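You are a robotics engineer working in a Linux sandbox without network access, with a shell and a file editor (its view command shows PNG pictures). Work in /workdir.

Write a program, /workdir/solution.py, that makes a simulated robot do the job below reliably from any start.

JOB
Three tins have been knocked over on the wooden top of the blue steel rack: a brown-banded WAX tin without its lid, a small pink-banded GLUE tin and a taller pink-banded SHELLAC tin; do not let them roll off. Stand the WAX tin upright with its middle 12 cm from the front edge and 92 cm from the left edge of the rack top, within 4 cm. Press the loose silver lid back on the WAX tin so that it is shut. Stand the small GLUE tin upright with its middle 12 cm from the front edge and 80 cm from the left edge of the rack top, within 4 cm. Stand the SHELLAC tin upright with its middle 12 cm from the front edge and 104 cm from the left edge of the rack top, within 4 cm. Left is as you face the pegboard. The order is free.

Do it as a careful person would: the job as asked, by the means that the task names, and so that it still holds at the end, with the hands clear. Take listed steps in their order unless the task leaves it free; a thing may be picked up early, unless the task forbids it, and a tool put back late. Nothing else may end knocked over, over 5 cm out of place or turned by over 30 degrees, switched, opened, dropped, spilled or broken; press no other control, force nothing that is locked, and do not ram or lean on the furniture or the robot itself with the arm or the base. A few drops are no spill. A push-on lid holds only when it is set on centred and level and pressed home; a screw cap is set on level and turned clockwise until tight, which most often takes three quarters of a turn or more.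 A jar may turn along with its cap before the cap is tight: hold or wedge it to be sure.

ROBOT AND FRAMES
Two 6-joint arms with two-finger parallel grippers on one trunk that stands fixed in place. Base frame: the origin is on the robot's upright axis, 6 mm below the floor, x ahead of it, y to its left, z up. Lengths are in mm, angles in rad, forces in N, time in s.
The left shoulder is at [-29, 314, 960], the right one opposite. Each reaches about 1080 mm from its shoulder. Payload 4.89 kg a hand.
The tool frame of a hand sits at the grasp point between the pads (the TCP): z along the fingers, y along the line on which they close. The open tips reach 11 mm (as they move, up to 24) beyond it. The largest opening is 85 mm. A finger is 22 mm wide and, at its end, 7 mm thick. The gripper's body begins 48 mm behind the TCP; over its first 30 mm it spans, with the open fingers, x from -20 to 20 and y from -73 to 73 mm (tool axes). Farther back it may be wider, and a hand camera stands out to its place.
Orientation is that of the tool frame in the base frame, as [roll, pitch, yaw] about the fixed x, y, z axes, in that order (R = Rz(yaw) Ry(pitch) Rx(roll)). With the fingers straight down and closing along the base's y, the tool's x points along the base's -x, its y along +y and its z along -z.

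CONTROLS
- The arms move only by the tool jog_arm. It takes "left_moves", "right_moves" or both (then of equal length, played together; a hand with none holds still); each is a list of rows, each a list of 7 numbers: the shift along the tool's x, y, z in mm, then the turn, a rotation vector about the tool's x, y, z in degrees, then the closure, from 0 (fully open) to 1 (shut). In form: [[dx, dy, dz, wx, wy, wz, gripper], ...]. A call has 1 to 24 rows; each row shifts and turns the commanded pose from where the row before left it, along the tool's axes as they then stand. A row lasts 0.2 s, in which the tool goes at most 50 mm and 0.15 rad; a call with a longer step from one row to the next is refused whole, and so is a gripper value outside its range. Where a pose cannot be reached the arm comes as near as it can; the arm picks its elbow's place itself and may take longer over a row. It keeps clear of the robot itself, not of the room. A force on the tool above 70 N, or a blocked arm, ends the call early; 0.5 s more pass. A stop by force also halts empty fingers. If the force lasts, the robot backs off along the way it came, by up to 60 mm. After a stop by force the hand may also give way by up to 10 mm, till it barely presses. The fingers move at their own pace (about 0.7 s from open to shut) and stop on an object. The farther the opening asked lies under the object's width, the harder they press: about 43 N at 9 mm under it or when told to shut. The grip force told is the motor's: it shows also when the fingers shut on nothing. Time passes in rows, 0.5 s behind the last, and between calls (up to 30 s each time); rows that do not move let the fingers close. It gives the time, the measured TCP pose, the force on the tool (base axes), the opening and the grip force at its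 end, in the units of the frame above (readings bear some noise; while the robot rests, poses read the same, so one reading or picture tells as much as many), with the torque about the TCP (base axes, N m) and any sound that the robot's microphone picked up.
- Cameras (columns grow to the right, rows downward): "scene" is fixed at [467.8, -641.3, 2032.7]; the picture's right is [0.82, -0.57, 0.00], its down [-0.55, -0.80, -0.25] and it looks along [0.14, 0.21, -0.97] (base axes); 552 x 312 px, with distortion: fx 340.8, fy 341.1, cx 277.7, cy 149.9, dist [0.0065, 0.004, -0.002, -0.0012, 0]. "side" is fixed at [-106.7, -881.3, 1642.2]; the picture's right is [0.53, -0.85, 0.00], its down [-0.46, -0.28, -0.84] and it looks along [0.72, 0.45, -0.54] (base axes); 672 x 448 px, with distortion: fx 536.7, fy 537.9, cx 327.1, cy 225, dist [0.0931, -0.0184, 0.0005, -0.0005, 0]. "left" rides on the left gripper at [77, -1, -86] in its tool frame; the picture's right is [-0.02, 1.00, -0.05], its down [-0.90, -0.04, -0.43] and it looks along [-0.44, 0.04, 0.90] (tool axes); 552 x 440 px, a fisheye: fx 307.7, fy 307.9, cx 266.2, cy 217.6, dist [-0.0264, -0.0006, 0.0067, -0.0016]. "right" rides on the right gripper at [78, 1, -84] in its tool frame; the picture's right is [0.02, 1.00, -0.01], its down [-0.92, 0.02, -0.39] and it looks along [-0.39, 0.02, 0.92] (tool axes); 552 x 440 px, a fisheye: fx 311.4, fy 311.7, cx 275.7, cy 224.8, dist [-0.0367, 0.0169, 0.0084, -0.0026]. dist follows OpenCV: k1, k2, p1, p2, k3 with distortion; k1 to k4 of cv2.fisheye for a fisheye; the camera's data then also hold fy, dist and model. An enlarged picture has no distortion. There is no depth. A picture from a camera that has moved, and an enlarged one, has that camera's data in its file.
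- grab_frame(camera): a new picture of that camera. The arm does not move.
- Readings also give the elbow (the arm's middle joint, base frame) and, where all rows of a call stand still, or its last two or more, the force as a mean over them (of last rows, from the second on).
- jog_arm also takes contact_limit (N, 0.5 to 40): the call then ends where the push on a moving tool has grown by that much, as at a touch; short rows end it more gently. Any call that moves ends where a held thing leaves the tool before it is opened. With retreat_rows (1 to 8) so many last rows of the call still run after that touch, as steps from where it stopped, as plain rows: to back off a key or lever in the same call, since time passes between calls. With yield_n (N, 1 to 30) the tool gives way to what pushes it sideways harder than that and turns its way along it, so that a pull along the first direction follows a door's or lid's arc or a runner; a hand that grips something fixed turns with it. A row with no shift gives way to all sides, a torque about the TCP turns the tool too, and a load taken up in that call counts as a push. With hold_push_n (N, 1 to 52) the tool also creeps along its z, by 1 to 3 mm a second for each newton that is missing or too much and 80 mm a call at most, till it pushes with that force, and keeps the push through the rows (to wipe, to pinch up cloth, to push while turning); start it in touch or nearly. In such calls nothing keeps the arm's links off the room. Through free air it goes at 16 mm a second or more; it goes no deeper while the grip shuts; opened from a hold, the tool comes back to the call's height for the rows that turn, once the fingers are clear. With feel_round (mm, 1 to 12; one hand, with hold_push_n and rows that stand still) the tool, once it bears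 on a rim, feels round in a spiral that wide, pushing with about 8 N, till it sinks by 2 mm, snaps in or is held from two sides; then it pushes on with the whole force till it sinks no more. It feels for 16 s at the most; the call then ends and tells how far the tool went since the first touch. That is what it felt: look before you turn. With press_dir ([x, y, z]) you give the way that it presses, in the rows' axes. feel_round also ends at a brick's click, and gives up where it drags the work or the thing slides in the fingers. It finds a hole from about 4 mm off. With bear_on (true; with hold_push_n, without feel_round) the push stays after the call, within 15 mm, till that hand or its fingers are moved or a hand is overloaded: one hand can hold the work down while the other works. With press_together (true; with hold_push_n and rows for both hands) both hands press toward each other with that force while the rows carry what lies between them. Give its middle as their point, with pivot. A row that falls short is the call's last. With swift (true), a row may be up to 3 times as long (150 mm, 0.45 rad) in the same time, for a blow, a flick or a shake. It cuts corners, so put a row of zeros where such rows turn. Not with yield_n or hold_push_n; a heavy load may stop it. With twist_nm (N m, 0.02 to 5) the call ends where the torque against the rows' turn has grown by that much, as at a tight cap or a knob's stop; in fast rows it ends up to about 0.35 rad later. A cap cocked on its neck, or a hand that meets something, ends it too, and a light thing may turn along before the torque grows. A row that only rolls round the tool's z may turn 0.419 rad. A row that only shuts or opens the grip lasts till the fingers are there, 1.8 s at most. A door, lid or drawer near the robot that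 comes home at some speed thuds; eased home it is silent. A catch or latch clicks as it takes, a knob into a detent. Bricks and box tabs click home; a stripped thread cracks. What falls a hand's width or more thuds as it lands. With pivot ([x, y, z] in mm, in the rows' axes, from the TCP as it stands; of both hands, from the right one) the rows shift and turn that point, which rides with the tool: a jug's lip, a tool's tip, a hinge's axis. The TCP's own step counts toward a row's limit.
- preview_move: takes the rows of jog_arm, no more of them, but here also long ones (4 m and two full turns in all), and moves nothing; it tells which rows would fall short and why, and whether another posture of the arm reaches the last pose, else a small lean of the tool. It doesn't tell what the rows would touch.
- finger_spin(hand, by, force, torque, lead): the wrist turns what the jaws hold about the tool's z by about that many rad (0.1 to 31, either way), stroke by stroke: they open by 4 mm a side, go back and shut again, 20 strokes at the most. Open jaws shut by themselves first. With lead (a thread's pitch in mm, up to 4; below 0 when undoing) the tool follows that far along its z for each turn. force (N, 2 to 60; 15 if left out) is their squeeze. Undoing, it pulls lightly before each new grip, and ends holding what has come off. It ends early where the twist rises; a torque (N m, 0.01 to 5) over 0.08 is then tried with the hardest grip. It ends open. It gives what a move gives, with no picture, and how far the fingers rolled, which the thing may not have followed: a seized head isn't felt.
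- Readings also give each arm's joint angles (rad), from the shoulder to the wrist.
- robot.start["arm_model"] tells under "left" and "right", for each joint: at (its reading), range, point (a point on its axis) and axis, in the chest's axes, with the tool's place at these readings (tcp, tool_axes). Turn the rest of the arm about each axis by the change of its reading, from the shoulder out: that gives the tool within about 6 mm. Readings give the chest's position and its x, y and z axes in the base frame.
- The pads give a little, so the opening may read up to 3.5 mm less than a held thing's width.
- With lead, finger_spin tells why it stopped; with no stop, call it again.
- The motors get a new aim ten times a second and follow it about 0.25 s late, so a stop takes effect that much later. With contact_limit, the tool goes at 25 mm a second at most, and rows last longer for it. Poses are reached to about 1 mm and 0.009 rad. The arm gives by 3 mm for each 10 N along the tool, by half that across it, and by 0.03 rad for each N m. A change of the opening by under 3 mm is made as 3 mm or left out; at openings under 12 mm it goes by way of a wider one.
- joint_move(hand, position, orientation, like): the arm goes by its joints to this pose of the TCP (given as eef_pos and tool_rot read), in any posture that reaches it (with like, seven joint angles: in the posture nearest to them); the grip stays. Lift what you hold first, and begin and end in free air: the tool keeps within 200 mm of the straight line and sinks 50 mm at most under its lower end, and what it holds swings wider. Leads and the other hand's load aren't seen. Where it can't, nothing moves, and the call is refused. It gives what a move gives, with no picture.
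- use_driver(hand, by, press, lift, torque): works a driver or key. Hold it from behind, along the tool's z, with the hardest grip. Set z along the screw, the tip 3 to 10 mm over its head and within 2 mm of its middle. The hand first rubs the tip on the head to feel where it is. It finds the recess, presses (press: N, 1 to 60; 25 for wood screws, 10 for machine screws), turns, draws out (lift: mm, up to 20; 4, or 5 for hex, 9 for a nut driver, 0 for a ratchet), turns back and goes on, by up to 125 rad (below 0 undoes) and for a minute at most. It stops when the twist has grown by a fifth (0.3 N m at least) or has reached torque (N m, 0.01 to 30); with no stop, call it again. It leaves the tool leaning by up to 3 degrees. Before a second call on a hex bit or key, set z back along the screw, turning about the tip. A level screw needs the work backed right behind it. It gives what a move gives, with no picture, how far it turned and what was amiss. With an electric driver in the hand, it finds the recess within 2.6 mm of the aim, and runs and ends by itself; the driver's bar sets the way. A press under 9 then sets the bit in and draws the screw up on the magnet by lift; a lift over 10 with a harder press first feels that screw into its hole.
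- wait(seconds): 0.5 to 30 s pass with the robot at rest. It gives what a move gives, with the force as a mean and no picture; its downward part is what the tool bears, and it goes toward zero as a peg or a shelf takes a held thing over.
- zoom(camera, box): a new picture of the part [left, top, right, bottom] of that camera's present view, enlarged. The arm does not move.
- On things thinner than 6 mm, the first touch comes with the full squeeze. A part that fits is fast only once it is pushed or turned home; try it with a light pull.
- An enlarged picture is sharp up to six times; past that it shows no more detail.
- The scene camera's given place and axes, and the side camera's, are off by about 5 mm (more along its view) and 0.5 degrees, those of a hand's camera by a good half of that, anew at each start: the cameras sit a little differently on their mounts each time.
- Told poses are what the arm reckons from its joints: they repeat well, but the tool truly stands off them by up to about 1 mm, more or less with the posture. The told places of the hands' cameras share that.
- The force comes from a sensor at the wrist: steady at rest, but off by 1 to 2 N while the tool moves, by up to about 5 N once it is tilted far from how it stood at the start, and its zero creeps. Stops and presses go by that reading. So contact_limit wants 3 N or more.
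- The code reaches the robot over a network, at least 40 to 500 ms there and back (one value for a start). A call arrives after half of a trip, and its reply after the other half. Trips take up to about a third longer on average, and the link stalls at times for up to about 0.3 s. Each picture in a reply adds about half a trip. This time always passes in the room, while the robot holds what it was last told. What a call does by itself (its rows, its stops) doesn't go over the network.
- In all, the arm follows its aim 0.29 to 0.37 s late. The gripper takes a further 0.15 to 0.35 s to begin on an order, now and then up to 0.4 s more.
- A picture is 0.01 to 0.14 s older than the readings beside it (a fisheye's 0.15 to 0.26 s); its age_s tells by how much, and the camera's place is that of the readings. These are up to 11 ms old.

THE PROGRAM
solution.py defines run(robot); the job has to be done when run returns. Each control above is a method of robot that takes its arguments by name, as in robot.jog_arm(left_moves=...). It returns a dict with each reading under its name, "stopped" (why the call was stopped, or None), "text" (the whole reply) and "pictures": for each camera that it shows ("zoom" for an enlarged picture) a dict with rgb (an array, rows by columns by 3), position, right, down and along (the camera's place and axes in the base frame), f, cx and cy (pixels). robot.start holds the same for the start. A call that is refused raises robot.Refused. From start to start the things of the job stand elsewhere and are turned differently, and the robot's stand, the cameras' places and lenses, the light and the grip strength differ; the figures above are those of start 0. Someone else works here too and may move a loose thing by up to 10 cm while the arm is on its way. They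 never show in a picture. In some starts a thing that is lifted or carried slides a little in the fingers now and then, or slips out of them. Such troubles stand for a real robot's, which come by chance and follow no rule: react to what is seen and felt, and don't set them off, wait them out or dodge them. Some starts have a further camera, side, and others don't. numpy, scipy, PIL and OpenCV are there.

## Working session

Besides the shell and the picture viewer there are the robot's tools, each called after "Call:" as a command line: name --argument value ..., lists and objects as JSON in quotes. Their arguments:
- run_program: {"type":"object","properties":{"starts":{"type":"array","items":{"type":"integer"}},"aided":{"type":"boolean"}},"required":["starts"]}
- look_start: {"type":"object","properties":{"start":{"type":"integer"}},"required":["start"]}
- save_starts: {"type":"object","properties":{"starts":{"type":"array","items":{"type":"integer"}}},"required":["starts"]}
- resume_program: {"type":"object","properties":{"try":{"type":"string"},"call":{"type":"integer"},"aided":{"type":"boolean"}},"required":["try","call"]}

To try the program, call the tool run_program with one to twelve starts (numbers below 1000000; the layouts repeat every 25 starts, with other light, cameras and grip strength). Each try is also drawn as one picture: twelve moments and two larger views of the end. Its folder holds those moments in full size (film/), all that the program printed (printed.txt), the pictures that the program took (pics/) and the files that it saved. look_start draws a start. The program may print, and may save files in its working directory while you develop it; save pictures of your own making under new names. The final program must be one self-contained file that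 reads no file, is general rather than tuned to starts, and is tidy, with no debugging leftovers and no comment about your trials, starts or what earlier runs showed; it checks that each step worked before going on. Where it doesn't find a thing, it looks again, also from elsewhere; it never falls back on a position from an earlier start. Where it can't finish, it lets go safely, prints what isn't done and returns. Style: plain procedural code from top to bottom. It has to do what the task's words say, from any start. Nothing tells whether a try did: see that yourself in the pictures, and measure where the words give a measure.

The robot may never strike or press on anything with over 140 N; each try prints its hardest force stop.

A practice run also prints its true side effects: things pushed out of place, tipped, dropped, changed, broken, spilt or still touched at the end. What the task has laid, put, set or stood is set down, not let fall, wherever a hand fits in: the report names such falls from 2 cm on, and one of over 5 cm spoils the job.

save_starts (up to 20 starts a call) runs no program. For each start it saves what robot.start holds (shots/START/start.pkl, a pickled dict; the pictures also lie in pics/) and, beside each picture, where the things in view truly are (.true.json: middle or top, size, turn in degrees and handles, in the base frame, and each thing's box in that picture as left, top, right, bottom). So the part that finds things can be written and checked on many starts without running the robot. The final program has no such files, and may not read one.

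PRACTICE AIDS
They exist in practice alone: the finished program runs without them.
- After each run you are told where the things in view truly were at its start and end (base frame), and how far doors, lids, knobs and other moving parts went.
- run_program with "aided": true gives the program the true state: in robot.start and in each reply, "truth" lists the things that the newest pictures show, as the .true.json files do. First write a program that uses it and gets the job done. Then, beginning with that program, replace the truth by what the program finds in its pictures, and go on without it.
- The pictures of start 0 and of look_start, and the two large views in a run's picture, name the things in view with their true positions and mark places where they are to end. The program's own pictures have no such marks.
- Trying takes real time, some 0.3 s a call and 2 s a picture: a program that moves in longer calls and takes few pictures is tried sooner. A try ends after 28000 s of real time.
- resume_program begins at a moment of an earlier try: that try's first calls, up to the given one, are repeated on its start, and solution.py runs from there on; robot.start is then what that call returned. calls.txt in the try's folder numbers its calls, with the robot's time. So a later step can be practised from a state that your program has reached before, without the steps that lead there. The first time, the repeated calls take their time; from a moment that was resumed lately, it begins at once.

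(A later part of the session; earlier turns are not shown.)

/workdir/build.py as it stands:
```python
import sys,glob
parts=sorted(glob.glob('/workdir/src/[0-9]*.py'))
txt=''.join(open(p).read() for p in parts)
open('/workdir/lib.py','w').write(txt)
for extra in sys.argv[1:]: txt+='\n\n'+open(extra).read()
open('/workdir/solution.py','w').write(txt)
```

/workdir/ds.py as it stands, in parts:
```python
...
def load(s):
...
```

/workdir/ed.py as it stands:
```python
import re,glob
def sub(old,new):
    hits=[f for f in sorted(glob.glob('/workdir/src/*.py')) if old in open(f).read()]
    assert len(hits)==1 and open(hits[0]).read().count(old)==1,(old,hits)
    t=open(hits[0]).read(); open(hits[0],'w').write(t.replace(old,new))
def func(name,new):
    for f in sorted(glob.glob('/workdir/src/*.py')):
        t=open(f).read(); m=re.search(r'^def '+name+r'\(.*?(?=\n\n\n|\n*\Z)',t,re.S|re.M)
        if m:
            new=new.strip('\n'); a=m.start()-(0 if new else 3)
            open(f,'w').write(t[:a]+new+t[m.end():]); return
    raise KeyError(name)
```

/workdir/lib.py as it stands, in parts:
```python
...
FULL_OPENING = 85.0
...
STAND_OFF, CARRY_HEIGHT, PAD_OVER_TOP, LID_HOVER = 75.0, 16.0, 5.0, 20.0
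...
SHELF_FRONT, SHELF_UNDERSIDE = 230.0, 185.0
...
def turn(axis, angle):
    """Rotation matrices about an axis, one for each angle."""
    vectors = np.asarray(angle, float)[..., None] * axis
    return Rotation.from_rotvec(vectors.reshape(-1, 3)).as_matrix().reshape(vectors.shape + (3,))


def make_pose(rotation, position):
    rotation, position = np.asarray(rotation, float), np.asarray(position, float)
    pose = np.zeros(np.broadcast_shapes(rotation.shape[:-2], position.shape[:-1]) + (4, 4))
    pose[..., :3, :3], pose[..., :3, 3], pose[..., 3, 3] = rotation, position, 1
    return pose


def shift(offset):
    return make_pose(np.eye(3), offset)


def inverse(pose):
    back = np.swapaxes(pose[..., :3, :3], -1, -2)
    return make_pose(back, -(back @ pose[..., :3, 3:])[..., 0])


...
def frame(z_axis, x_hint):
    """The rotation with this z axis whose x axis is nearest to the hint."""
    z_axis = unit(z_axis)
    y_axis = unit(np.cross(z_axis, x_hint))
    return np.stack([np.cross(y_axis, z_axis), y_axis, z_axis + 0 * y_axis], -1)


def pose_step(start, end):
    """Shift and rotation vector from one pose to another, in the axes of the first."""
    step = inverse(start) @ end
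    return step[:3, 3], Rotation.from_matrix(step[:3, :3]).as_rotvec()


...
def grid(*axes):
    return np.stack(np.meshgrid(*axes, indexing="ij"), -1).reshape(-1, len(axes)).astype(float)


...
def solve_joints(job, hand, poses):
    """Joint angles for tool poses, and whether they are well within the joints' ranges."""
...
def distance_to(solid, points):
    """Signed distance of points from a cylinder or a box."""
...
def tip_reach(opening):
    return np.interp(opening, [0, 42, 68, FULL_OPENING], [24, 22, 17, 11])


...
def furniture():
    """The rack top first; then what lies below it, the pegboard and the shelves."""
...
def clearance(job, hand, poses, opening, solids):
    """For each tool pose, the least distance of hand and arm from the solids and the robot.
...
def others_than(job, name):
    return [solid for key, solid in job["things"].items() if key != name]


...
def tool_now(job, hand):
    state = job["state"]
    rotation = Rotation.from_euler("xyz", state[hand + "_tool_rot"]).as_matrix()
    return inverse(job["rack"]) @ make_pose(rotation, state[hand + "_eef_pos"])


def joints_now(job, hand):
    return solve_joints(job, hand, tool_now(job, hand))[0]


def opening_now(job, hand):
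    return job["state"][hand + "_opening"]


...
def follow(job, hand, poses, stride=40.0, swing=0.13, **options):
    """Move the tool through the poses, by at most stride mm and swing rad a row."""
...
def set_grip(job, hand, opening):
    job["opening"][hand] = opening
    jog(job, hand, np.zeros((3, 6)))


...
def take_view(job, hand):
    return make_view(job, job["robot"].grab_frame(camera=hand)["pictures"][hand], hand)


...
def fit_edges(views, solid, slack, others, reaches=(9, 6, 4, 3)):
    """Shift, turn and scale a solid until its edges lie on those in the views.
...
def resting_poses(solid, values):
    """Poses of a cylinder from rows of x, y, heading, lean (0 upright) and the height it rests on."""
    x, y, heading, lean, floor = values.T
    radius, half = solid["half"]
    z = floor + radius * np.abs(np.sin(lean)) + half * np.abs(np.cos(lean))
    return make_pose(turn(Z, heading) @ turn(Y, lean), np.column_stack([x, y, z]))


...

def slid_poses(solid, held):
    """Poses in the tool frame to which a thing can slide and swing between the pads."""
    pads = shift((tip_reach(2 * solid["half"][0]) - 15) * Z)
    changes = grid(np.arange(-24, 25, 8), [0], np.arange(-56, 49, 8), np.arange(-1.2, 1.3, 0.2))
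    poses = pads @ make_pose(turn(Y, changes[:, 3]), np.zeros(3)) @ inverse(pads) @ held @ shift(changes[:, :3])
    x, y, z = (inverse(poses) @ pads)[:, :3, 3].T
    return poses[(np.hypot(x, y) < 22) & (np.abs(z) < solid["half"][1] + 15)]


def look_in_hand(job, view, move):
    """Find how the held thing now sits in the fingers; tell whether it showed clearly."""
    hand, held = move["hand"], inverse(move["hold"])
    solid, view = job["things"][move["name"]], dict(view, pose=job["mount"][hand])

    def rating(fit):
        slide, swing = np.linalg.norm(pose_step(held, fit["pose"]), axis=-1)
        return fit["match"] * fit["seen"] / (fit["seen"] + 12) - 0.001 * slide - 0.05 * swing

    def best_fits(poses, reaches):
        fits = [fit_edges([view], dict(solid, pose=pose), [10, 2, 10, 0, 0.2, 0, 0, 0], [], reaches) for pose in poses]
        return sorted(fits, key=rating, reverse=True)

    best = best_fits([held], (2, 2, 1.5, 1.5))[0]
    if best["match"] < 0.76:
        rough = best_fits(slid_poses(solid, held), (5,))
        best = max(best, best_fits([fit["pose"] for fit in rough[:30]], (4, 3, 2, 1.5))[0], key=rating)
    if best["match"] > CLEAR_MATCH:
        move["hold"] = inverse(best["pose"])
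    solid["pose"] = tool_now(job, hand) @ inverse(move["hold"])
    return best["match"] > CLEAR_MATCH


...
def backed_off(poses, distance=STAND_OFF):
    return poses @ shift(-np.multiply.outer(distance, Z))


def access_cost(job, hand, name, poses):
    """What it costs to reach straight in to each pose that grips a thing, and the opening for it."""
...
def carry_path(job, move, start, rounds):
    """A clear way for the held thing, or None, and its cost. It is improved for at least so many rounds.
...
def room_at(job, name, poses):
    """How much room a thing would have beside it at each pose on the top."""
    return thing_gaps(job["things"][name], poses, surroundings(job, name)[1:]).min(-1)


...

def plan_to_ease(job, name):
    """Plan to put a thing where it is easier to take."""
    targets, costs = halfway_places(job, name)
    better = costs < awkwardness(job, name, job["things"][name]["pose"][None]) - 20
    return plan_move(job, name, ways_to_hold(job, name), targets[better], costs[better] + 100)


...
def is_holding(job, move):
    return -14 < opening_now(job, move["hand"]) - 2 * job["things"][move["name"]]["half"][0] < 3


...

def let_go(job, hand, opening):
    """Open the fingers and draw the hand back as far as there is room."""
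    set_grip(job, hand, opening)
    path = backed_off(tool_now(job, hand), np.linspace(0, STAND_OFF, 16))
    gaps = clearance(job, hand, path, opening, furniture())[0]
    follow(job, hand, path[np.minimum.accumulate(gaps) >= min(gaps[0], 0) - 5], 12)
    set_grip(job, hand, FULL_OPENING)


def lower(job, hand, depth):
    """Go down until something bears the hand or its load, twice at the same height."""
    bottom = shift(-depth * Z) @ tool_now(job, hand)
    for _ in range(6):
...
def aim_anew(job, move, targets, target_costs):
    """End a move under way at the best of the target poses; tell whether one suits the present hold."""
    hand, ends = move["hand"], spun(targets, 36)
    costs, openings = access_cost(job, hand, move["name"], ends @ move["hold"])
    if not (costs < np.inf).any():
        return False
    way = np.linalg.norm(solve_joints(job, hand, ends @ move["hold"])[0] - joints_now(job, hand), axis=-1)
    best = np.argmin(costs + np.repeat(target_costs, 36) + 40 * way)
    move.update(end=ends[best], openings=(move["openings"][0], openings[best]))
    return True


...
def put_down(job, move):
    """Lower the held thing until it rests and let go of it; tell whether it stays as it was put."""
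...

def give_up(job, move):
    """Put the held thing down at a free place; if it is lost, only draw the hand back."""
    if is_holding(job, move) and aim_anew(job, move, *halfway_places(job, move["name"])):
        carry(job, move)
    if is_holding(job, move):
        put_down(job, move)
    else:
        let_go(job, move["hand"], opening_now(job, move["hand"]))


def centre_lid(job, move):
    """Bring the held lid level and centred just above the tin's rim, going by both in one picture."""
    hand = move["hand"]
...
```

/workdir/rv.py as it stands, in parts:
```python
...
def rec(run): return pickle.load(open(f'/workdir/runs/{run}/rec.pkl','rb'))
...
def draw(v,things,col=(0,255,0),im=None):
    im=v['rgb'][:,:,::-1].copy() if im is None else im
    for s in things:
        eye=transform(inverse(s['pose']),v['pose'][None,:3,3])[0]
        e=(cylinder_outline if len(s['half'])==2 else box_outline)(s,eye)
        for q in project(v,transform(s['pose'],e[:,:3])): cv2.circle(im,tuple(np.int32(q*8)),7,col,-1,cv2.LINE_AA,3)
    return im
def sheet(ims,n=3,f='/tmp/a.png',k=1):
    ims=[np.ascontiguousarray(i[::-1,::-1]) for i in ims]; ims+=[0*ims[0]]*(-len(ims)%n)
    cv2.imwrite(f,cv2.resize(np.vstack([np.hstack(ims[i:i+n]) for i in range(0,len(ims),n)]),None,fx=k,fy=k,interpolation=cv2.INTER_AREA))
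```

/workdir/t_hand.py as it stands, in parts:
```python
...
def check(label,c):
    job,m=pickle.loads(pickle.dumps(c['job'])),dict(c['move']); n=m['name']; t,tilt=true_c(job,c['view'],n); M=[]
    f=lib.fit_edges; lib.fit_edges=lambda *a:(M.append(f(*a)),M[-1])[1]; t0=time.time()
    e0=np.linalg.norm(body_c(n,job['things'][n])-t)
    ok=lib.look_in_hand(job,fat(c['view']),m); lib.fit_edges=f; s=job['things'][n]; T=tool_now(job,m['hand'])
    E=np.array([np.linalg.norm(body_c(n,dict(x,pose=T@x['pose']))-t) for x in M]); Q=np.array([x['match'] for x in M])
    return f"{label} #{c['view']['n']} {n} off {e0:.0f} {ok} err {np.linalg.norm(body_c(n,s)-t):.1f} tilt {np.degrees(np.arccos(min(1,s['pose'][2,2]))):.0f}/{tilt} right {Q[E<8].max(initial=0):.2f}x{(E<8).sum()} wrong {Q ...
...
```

```bash
cd /workdir && export OMP_NUM_THREADS=1 OPENBLAS_NUM_THREADS=1 && cat > /tmp/q.py <<'E'
from rv import *
ims=[]
for run in ('022_start212','022_start224'):
    for c in rec(run)['inhand']:
        if not c['ok']:
            job,m=c['job'],c['move']; s=dict(job['things'][m['name']],pose=tool_now(job,m['hand'])@inverse(m['hold']))
            ims+=[c['view']['rgb'][:,:,::-1],draw(c['view'],[s])]
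sheet([ims[i] for i in (0,1,6,7)],2)
E
PYTHONPATH=. python /tmp/q.py
```

```text
Traceback (most recent call last):
  File "/tmp/q.py", line 1, in <module>
    from rv import *
  File "/workdir/rv.py", line 2, in <module>
    from lib import *
  File "/workdir/lib.py", line 9, in <module>
    import cv2
ModuleNotFoundError: No module named 'cv2'
```

View /tmp/a.png

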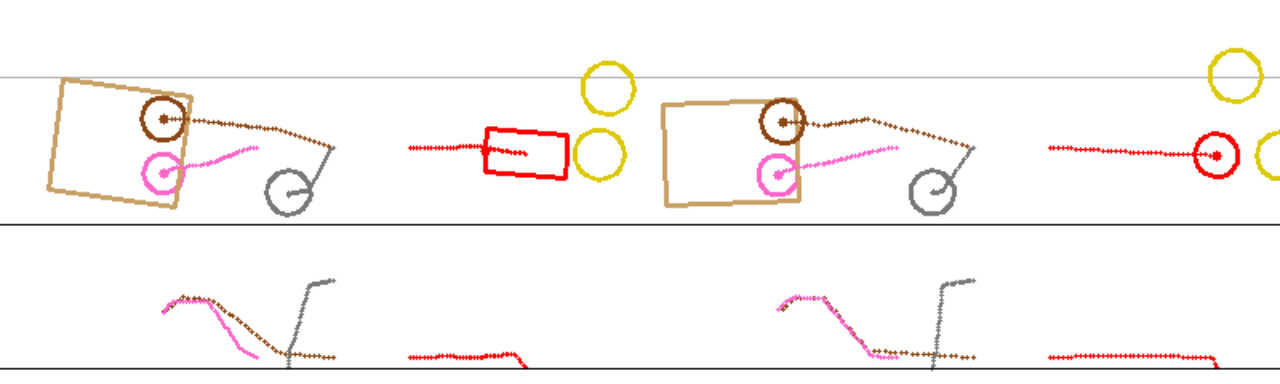

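```bash
cd /workdir && export OMP_NUM_THREADS=1 OPENBLAS_NUM_THREADS=1 && cp /tmp/q.py q.py && python q.py && echo ok
```

```text
ok
```

View /tmp/a.png

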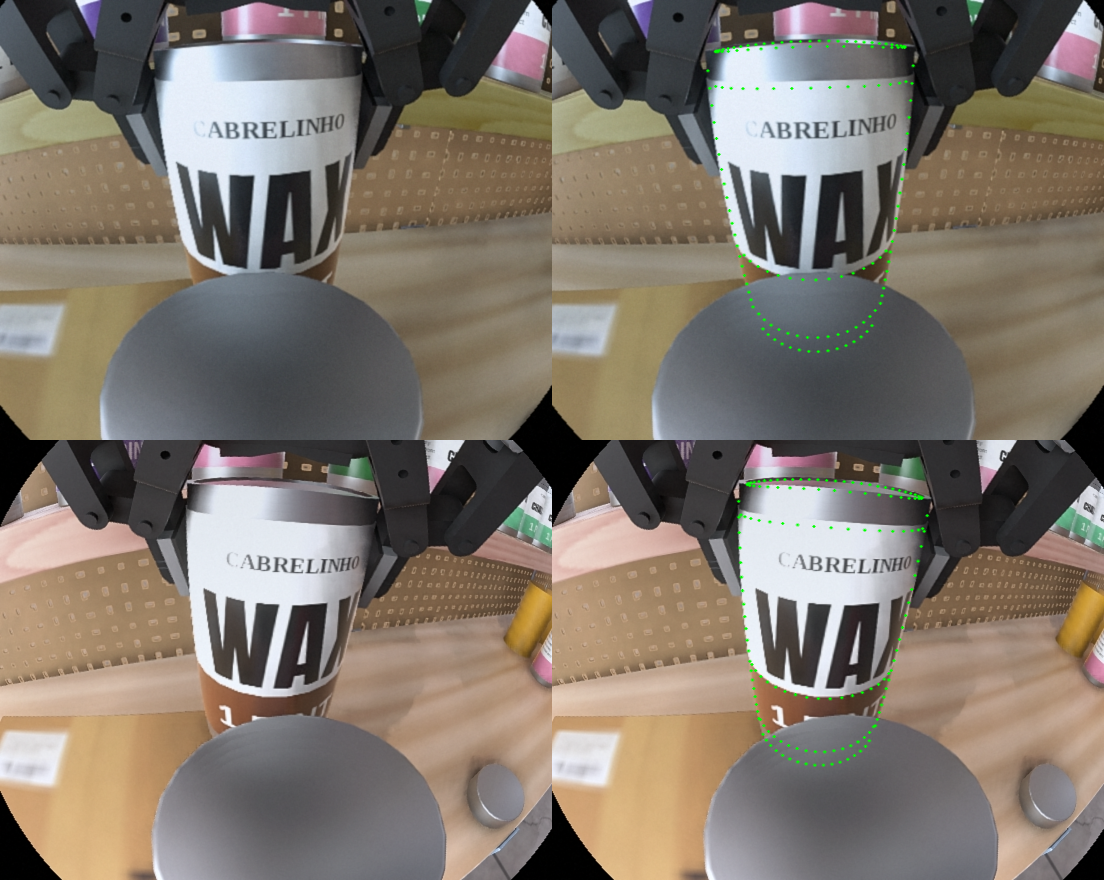

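```bash
cd /workdir && for f in runs/0{1[2-9],2[0-2]}_*/log.txt; do awk -v f=$(echo $f | cut -d/ -f2) '/MOVE/{m=$4} /left the tool|FAILED carry|FAILED centre|FAILED press|FAILED pick/{ print f, m, $3,$4}' $f; done | uniq | cut -c1-100 | tr '\n' ';'; echo; echo lid slides:; grep -l "in hand lid.*SLID" runs/0*/log.txt; grep -h "in hand lid" runs/02[0-2]*/log.txt | awk '{print $6,$7}' | sort | uniq -c | awk '{printf "%s %s x%s; ",$2,$3,$1}'; echo; echo close_in failures:; for f in runs/0{19,2[0-2]}_*/log.txt; do awk -v f=$(echo $f | cut -d/ -f2) '/MOVE/{m=$4;n++} /FAILED close_in/{ print f, m, n}' $f; done | tr '\n' ';'
```

```text
012_start100 glue STOPPED stopped;012_start100 glue FAILED carry;012_start100 glue FAILED pick_up;012_start102 lid FAILED centre_lid;012_start105 lid FAILED centre_lid;012_start113 wax FAILED carry;012_start118 wax STOPPED stopped;012_start118 wax FAILED carry;012_start118 lid FAILED centre_lid;012_start119 wax STOPPED stopped;012_start119 wax FAILED carry;012_start120 lid FAILED centre_lid;019_start102 lid FAILED centre_lid;019_start120 lid FAILED centre_lid;021_start212 shellac STOPPED stopped;021_start212 shellac FAILED carry;021_start212 shellac STOPPED stopped;021_start223 glue STOPPED stopped;021_start224 glue STOPPED stopped;021_start224 glue FAILED carry;022_start212 shellac STOPPED stopped;022_start212 shellac FAILED carry;022_start212 shellac STOPPED stopped;022_start212 wax FAILED carry;022_start213 wax FAILED carry;
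lid slides:
True 0.91 x1; True 0.92 x2; True 0.93 x1; True 0.94 x2; True 0.95 x3; True 0.96 x11; True 0.97 x10; True 0.98 x33; True 0.99 x6; True 1.00 x42; 
close_in failures:
019_start102 wax 3;019_start118 shellac 3;020_start208 wax 1;020_start209 wax 3;
```

```bash
cd /workdir && export OMP_NUM_THREADS=1 OPENBLAS_NUM_THREADS=1 && cat > /tmp/e.py <<'E'
import sys; sys.path.insert(0,'/workdir')
from ed import *
func('slid_poses','''
def pad_middle(solid):
    """Where the pads bear on a thing, in the tool frame."""
    return shift((tip_reach(2 * solid["half"][0]) - 15) * Z)


def is_between_pads(solid, poses, off_axis, past_end):
    """For poses in the tool frame, whether the pads bear no farther off a thing's axis and past its end."""
    x, y, z = (inverse(poses) @ pad_middle(solid))[..., :3, 3].T
    return (np.hypot(x, y) < off_axis) & (np.abs(z) < solid["half"][1] + past_end)


def slid_poses(solid, held):
    """Poses in the tool frame to which a thing can slide and swing between the pads."""
    pads = pad_middle(solid)
    changes = grid(np.arange(-24, 25, 8), [0], np.arange(-56, 49, 8), np.arange(-1.2, 1.3, 0.2))
    poses = pads @ make_pose(turn(Y, changes[:, 3]), np.zeros(3)) @ inverse(pads) @ held @ shift(changes[:, :3])
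    return poses[is_between_pads(solid, poses, 22, 15)]
''')
sub('''    solid, view = job["things"][move["name"]], dict(view, pose=job["mount"][hand])
''','''    tool, solid = tool_now(job, hand), job["things"][move["name"]]
    in_front = [dict(other, pose=inverse(tool) @ other["pose"]) for other in others_than(job, move["name"])
                if distance_to(other, view["pose"][:3, 3]) < 110]
    view = dict(view, pose=job["mount"][hand])
''')
sub('''        fits = [fit_edges([view], dict(solid, pose=pose), [10, 2, 10, 0, 0.2, 0, 0, 0], [], reaches) for pose in poses]
''','''        slack = [10, 2, 10, 0, 0.2, 0, 0, 0]
        fits = [fit_edges([view], dict(solid, pose=pose), slack, in_front, reaches) for pose in poses]
''')
sub('''    solid["pose"] = tool_now(job, hand) @ inverse(move["hold"])
    return best["match"]''','''    solid["pose"] = tool @ inverse(move["hold"])
    return best["match"]''')
E
python /tmp/e.py && python build.py && cat > q.py <<'E'
from t_hand import *
for run in ('022_start212','022_start224'):
    for c in rec(run)['inhand']:
        if not c['ok']: print(check(run,c)[0])
for r in sorted(glob.glob('runs/02[012]*/rec.pkl')):
    out=[];last=None
    for c in pickle.load(open(r,'rb'))['inhand']:
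        m=c['move']; s=c['job']['things'][m['name']]
        if m['name']=='lid': continue
        x,y,z=(m['hold']@pad_middle(s))[:3,3]; t=f"{m['name'][0]}{np.hypot(x,y):.0f}/{abs(z)-s['half'][1]:.0f}"
        v=np.array([np.hypot(x,y),z])
        if last is None or last[0]!=m['name'] or np.abs(v-last[1]).max()>3: out.append(t); last=(m['name'],v)
    print(r.split('/')[1],' '.join(out))
E
python q.py
```

```text
022_start212 #64 wax off 25 True err 1.1 tilt 2/0 right 0.88x74 wrong 0.79 n811 7.6s
022_start212 #66 wax off 13 True err 1.1 tilt 0/0 right 0.77x40 wrong 0.87 n811 7.8s
022_start212 #68 wax off 27 True err 1.4 tilt 0/0 right 0.74x32 wrong 0.76 n811 8.0s
022_start224 #31 wax off 26 True err 0.9 tilt 1/0 right 0.86x1 wrong 0.00 n1 0.0s
020_start200 s2/-61 g1/-35 w2/-30
020_start201 w1/-30 s2/-61 g1/-35
020_start202 w2/-53 s2/-37 g1/-35 g3/-13 g4/2 w2/-53
020_start203 g1/-35 w2/-53 s2/-53
020_start204 s2/-53 g3/-38 w2/-14
020_start205 g3/-38 w2/-53 s2/-29
020_start206 g1/-35 w2/-30 s2/-61
020_start207 g3/-38 s2/-61 w2/-30
020_start208 g3/-38 s2/-61 w2/-53
020_start209 g3/-38 s2/-61 w4/-32
020_start210 g1/-35 w2/-53 s2/-61
020_start211 g3/-38 w2/-53 s2/-61
021_start212 g1/-35 w2/-53 w4/-50 s2/-61
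021_start213 w2/-30 s2/-61 g1/-35 s2/-59
021_start214 w1/-14 g1/-35 s4/-32
021_start215 w2/-53 s2/-61 g1/-35
021_start216 w2/-14 s2/-61 g1/-35 g5/-15 g9/-10
021_start217 g3/-38 w2/-53 s2/-61 s14/-42
021_start218 g3/-38 w2/-53 s4/-32
021_start219 w2/-30 s2/-61 g1/-35
021_start221 w2/-53 s2/-61 g1/-35
021_start222 g1/-35 w2/-30 s2/-61
021_start223 g3/-38 g7/-10 w2/-53 w7/-25 s2/-61
021_start224 w2/-53 s4/-32 w2/-29
022_start202 w2/-53 w20/-53 w21/-49 g1/-35 g6/-20 w2/-13 s4/-32
022_start212 s2/-53 w1/-30 w1/-14 w1/13 g1/-35 s2/-56
022_start213 w1/-30 w29/-38 w30/-34 w30/-30 w32/-25 g1/-35 s2/-61 s10/-43
022_start216 w2/-14 s2/-61 g1/-35 g2/-19
022_start223 s2/-61 g1/-35 w2/-53
022_start224 w1/-30 g1/-35 s4/-32 s1/-22
```

```bash
cd /workdir && export OMP_NUM_THREADS=1 OPENBLAS_NUM_THREADS=1 && cat > /tmp/e.py <<'E'
import sys; sys.path.insert(0,'/workdir')
from ed import *
func('carry','''
def is_over_end(job, move):
    error = job["things"][move["name"]]["pose"] - move["end"]
    return np.linalg.norm(error[:2, 3]) < 10 and np.linalg.norm(error[:3, 2]) < 0.14


def carry(job, move):
    """Take the held thing to just above its end pose, feeling and looking on the way whether it slides."""
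    hand, solid, bumps = move["hand"], job["things"][move["name"]], 0
    for _ in range(8):
        held = inverse(move["hold"])
        path = carry_path(job, move, tool_now(job, hand) @ held, 15)[0]
        if path is None:
            return False
        for leg, push in zip(np.split(path @ move["hold"], (4, 16, 28)), (10, 4, 4, 4)):
            arrived = follow(job, hand, leg, 5, 0.05, contact_limit=push)
            if not is_holding(job, move):
                return False
            shows = look_in_hand(job, take_view(job, hand), move)
            slid = (np.linalg.norm(pose_step(held, inverse(move["hold"])), axis=-1) > (7, 0.12)).any()
            if slid or not arrived:
                break
        if is_over_end(job, move):
            return True
        bumps += not slid
        was_firm, is_firm = is_between_pads(solid, np.array([held, inverse(move["hold"])]), 16, 0)
        if bumps > 2 or not shows or was_firm and not is_firm:
            return False
        if slid and not aim_anew(job, move, move["end"][None], [0]):
            return False
    return False
''')
func('give_up','''
def give_up(job, move):
    """Put the held thing down at the nearest free place; if it is lost, only draw the hand back."""
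    for _ in range(2):
        if is_holding(job, move) and aim_anew(job, move, *nearby_places(job, move["name"])):
            if is_over_end(job, move) or carry(job, move):
                break
    if is_holding(job, move):
        put_down(job, move)
    else:
        let_go(job, move["hand"], opening_now(job, move["hand"]))
''')
sub('''def plan_to_ease(job, name):''','''def nearby_places(job, name):
    """Free places near a held thing for it to stand, or to lie as it points; and what each costs."""
    solid = job["things"][name]
    middle, axis = solid["pose"][:3, 3], solid["pose"][:3, 2]
    steps = np.array([0, 25, -25, 55, -55, 90, -90, 130, -130, 180, -180])
    leans = [0] if name == "lid" else [0, np.pi / 2]
    places = resting_poses(solid, grid(middle[0] + steps, middle[1] + steps, [np.arctan2(axis[1], axis[0])], leans, [0]))
    depth, room = places[:, 1, 3], room_at(job, name, places)
    costs = 2 * np.linalg.norm(places[:, :2, 3] - middle[:2], axis=-1) + 300 * (1 - places[:, :3, 2] @ axis)
    costs += 8 * np.maximum(0, 20 - room) + 4 * np.maximum(0, np.abs(depth - 125) - 45)
    costs[(room < 5) | (depth < 45) | (depth > SHELF_FRONT)] = np.inf
    best = costs.argsort()[:40]
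    return places[best], costs[best]


def plan_to_ease(job, name):''')
sub('''    costs, openings = access_cost(job, hand, move["name"], ends @ move["hold"])
    if not (costs < np.inf).any():
        return False
    way = np.linalg.norm(solve_joints(job, hand, ends @ move["hold"])[0] - joints_now(job, hand), axis=-1)
    best = np.argmin(costs + np.repeat(target_costs, 36) + 40 * way)
    move.update(end=ends[best], openings=(move["openings"][0], openings[best]))
    return True
''','''    costs, openings = access_cost(job, hand, move["name"], ends @ move["hold"])
    way = np.linalg.norm(solve_joints(job, hand, ends @ move["hold"])[0] - joints_now(job, hand), axis=-1)
    costs += np.repeat(target_costs, 36) + 40 * way
    if costs.min() < np.inf:
        move.update(end=ends[costs.argmin()], openings=(move["openings"][0], openings[costs.argmin()]))
    return costs.min() < np.inf
''')
func('let_go','''
def let_go(job, hand, opening):
    """Open the fingers and draw the hand back as far as there is room."""
    set_grip(job, hand, opening)
    path = backed_off(tool_now(job, hand), np.linspace(0, STAND_OFF, 16))
    gaps = clearance(job, hand, path, opening, furniture())[0]
    farthest = path[np.minimum.accumulate(gaps) >= min(gaps[0], 0) - 5][-1:]
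    for _ in range(3):
        if follow(job, hand, farthest, 12):
            break
    set_grip(job, hand, FULL_OPENING)
''')
E
python /tmp/e.py && python build.py && grep -n "halfway_places" src/*; sed -n 28,36p runs/022_start212/calls.txt | cut -c1-330
```

```text
src/80_plan.py:204:def halfway_places(job, name):
src/80_plan.py:233:    targets, costs = halfway_places(job, name)
28 74.9 s jog_arm
29 78.4 s jog_arm
30 78.6 s grab_frame
31 81.8 s jog_arm
32 83.3 s jog_arm
33 84.6 s jog_arm
34 87.1 s jog_arm
35 92.2 s jog_arm
36 95.1 s jog_arm
```

```bash
cd /workdir && python - <<'E'
from ed import *
sub('''    leans = [0] if name == "lid" else [0, np.pi / 2]
    places = resting_poses(solid, grid(middle[0] + steps, middle[1] + steps, [np.arctan2(axis[1], axis[0])], leans, [0]))
''','''    heading, leans = np.arctan2(axis[1], axis[0]), [0] if name == "lid" else [0, np.pi / 2, np.pi]
    places = resting_poses(solid, grid(middle[0] + steps, middle[1] + steps, [heading], leans, [0]))
''')
E
python build.py dev/rec.py; cat t_fuzz.py; for s in 019_start102 019_start118 020_start208 020_start209; do grep -h SURVEY runs/$s/log.txt | cut -c1-150 | head -3; echo; done
```

```text
from t_plan import *
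def make(k):
    r=np.random.default_rng(k); s=STARTS[k%len(STARTS)]; job=load_job(s); mode=('move','drop')[r.integers(2)]
    n=r.choice([*TINS,'lid'] if mode=='move' else list(TINS)); so=job['things'][n]; P0=so['pose']
    for o in TINS:
        if o!=n and r.random()<.5:
            P=shift([*GOALS[o],job['things'][o]['half'][1]])
            if room_at(job,o,P[None])[0]>20: job['things'][o]['pose']=P
    for _ in range(500):
        if mode=='move':
            P=make_pose(turn(Z,r.normal(0,.5))@P0[:3,:3],P0[:3,3]+r.uniform(20,100)*arm_plane(np.array(r.uniform(0,7)))[0])
            if underside(so,P0)>20 and distance_to(job['things']['carton'],(P[:3,3]*[1,1,0]+40*Z)[None])[0]>-10: continue
        else:
            c=P0[:2,3]+r.uniform(.1,.9)*(GOALS[n]-P0[:2,3])+r.uniform(-1,1,2)*[110,190]
            P=resting_poses(so,np.array([[*c,r.uniform(0,7),np.pi/2,0]]))[0]
        if 20<P[1,3] and thing_gaps(so,P[None],others_than(job,n)+[dict(furniture()[2],margin=0)]).min()>0: break
    else: P=P0
    so['pose']=P; return job,f'{k} L{s} {mode} {n}{where(P)}: '
def one(k):
    job,o=make(k); t=time.time(); ok,txt=play(job); return ok,o+txt+f' {time.time()-t:.0f}s',txt.count('|')
if __name__=='__main__':
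    R=Pool(2).map(one,range(int(sys.argv[1]),int(sys.argv[2])) if len(sys.argv)==3 else map(int,sys.argv[1:]),1)
    print(sum(r[0] for r in R),'of',len(R))
    for ok,o,n in R:
        if not ok or n>8: print(o if len(o)<200 else o[:45]+' ... '+o[-120:],n)
[29s #15] SURVEY shel[1145  108   64]0.84 wax[748 190  31]L160.81 glue[654  79  43]0.79 lid[852  47   8]0.87 c c c cart[531 133  41]0.78 rack 0.80
[228s #84] SURVEY shel[1146  111   64]0.89 glue[800 117  44]0.84 wax[874 160  33]L-380.87 lid[854  50   8]0.91 c c c cart[531 134  41]0.87 rack 0.80
[434s #168] SURVEY shel[1041  117   65]0.88 wax[921 119  62]0.89 glue[800 116  44]0.83 lid[856  46   9]0.93 c c c cart[531 133  41]0.83 rack 0.80

[27s #15] SURVEY wax[659 166 147]0.77 glue[643  20  34]L-840.71 shel[1188  163   64]0.77 lid[852  46  13]0.82 c c c cart[591 142  42]0.78 rack 0.85
[184s #84] SURVEY wax[922 118  66]0.77 glue[803 116  49]0.78 shel[1188  159   67]0.75 lid[853  46  12]0.88 c c c cart[593 143  42]0.84 rack 0.85
[317s #150] SURVEY wax[920 117  77]0.83 shel[1040  117   66]0.75 glue[801 115  50]0.78 c c c cart[592 142  43]0.83 rack 0.85

[28s #15] SURVEY shel[1236  109   61]0.81 wax[655 163 145]0.81 lid[851  48   6]0.87 c c c cart[610 164  46]0.37 rack 0.87
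[93s #40] SURVEY glue[654  79 126]0.89 wax[654 164 144]0.88 shel[1236  109   62]0.84 lid[851  48   6]0.98 c c c cart[607 151  41]0.79 rack 0.87
[342s #156] SURVEY wax[921 118  69]0.83 shel[1040  121   62]0.79 glue[800 120  42]0.78 c c c cart[607 149  41]0.79 rack 0.87

[24s #15] SURVEY shel[1310  108   64]0.84 glue[649 115 127]0.86 wax[622 195 146]0.80 lid[856  47  10]0.87 c c c cart[529 124  41]0.88 rack 0.93
[106s #49] SURVEY shel[1311  110   63]0.90 glue[797 120  44]0.87 wax[796 214  31]L40.86 lid[855  48   9]0.93 c c c cart[537 124  41]0.94 rack 0.93
[188s #86] SURVEY shel[1040  119   64]0.89 glue[797 119  45]0.90 wax[796 213  33]L40.90 lid[855  47  10]0.90 c c c cart[538 123  42]0.96 rack 0.93
```

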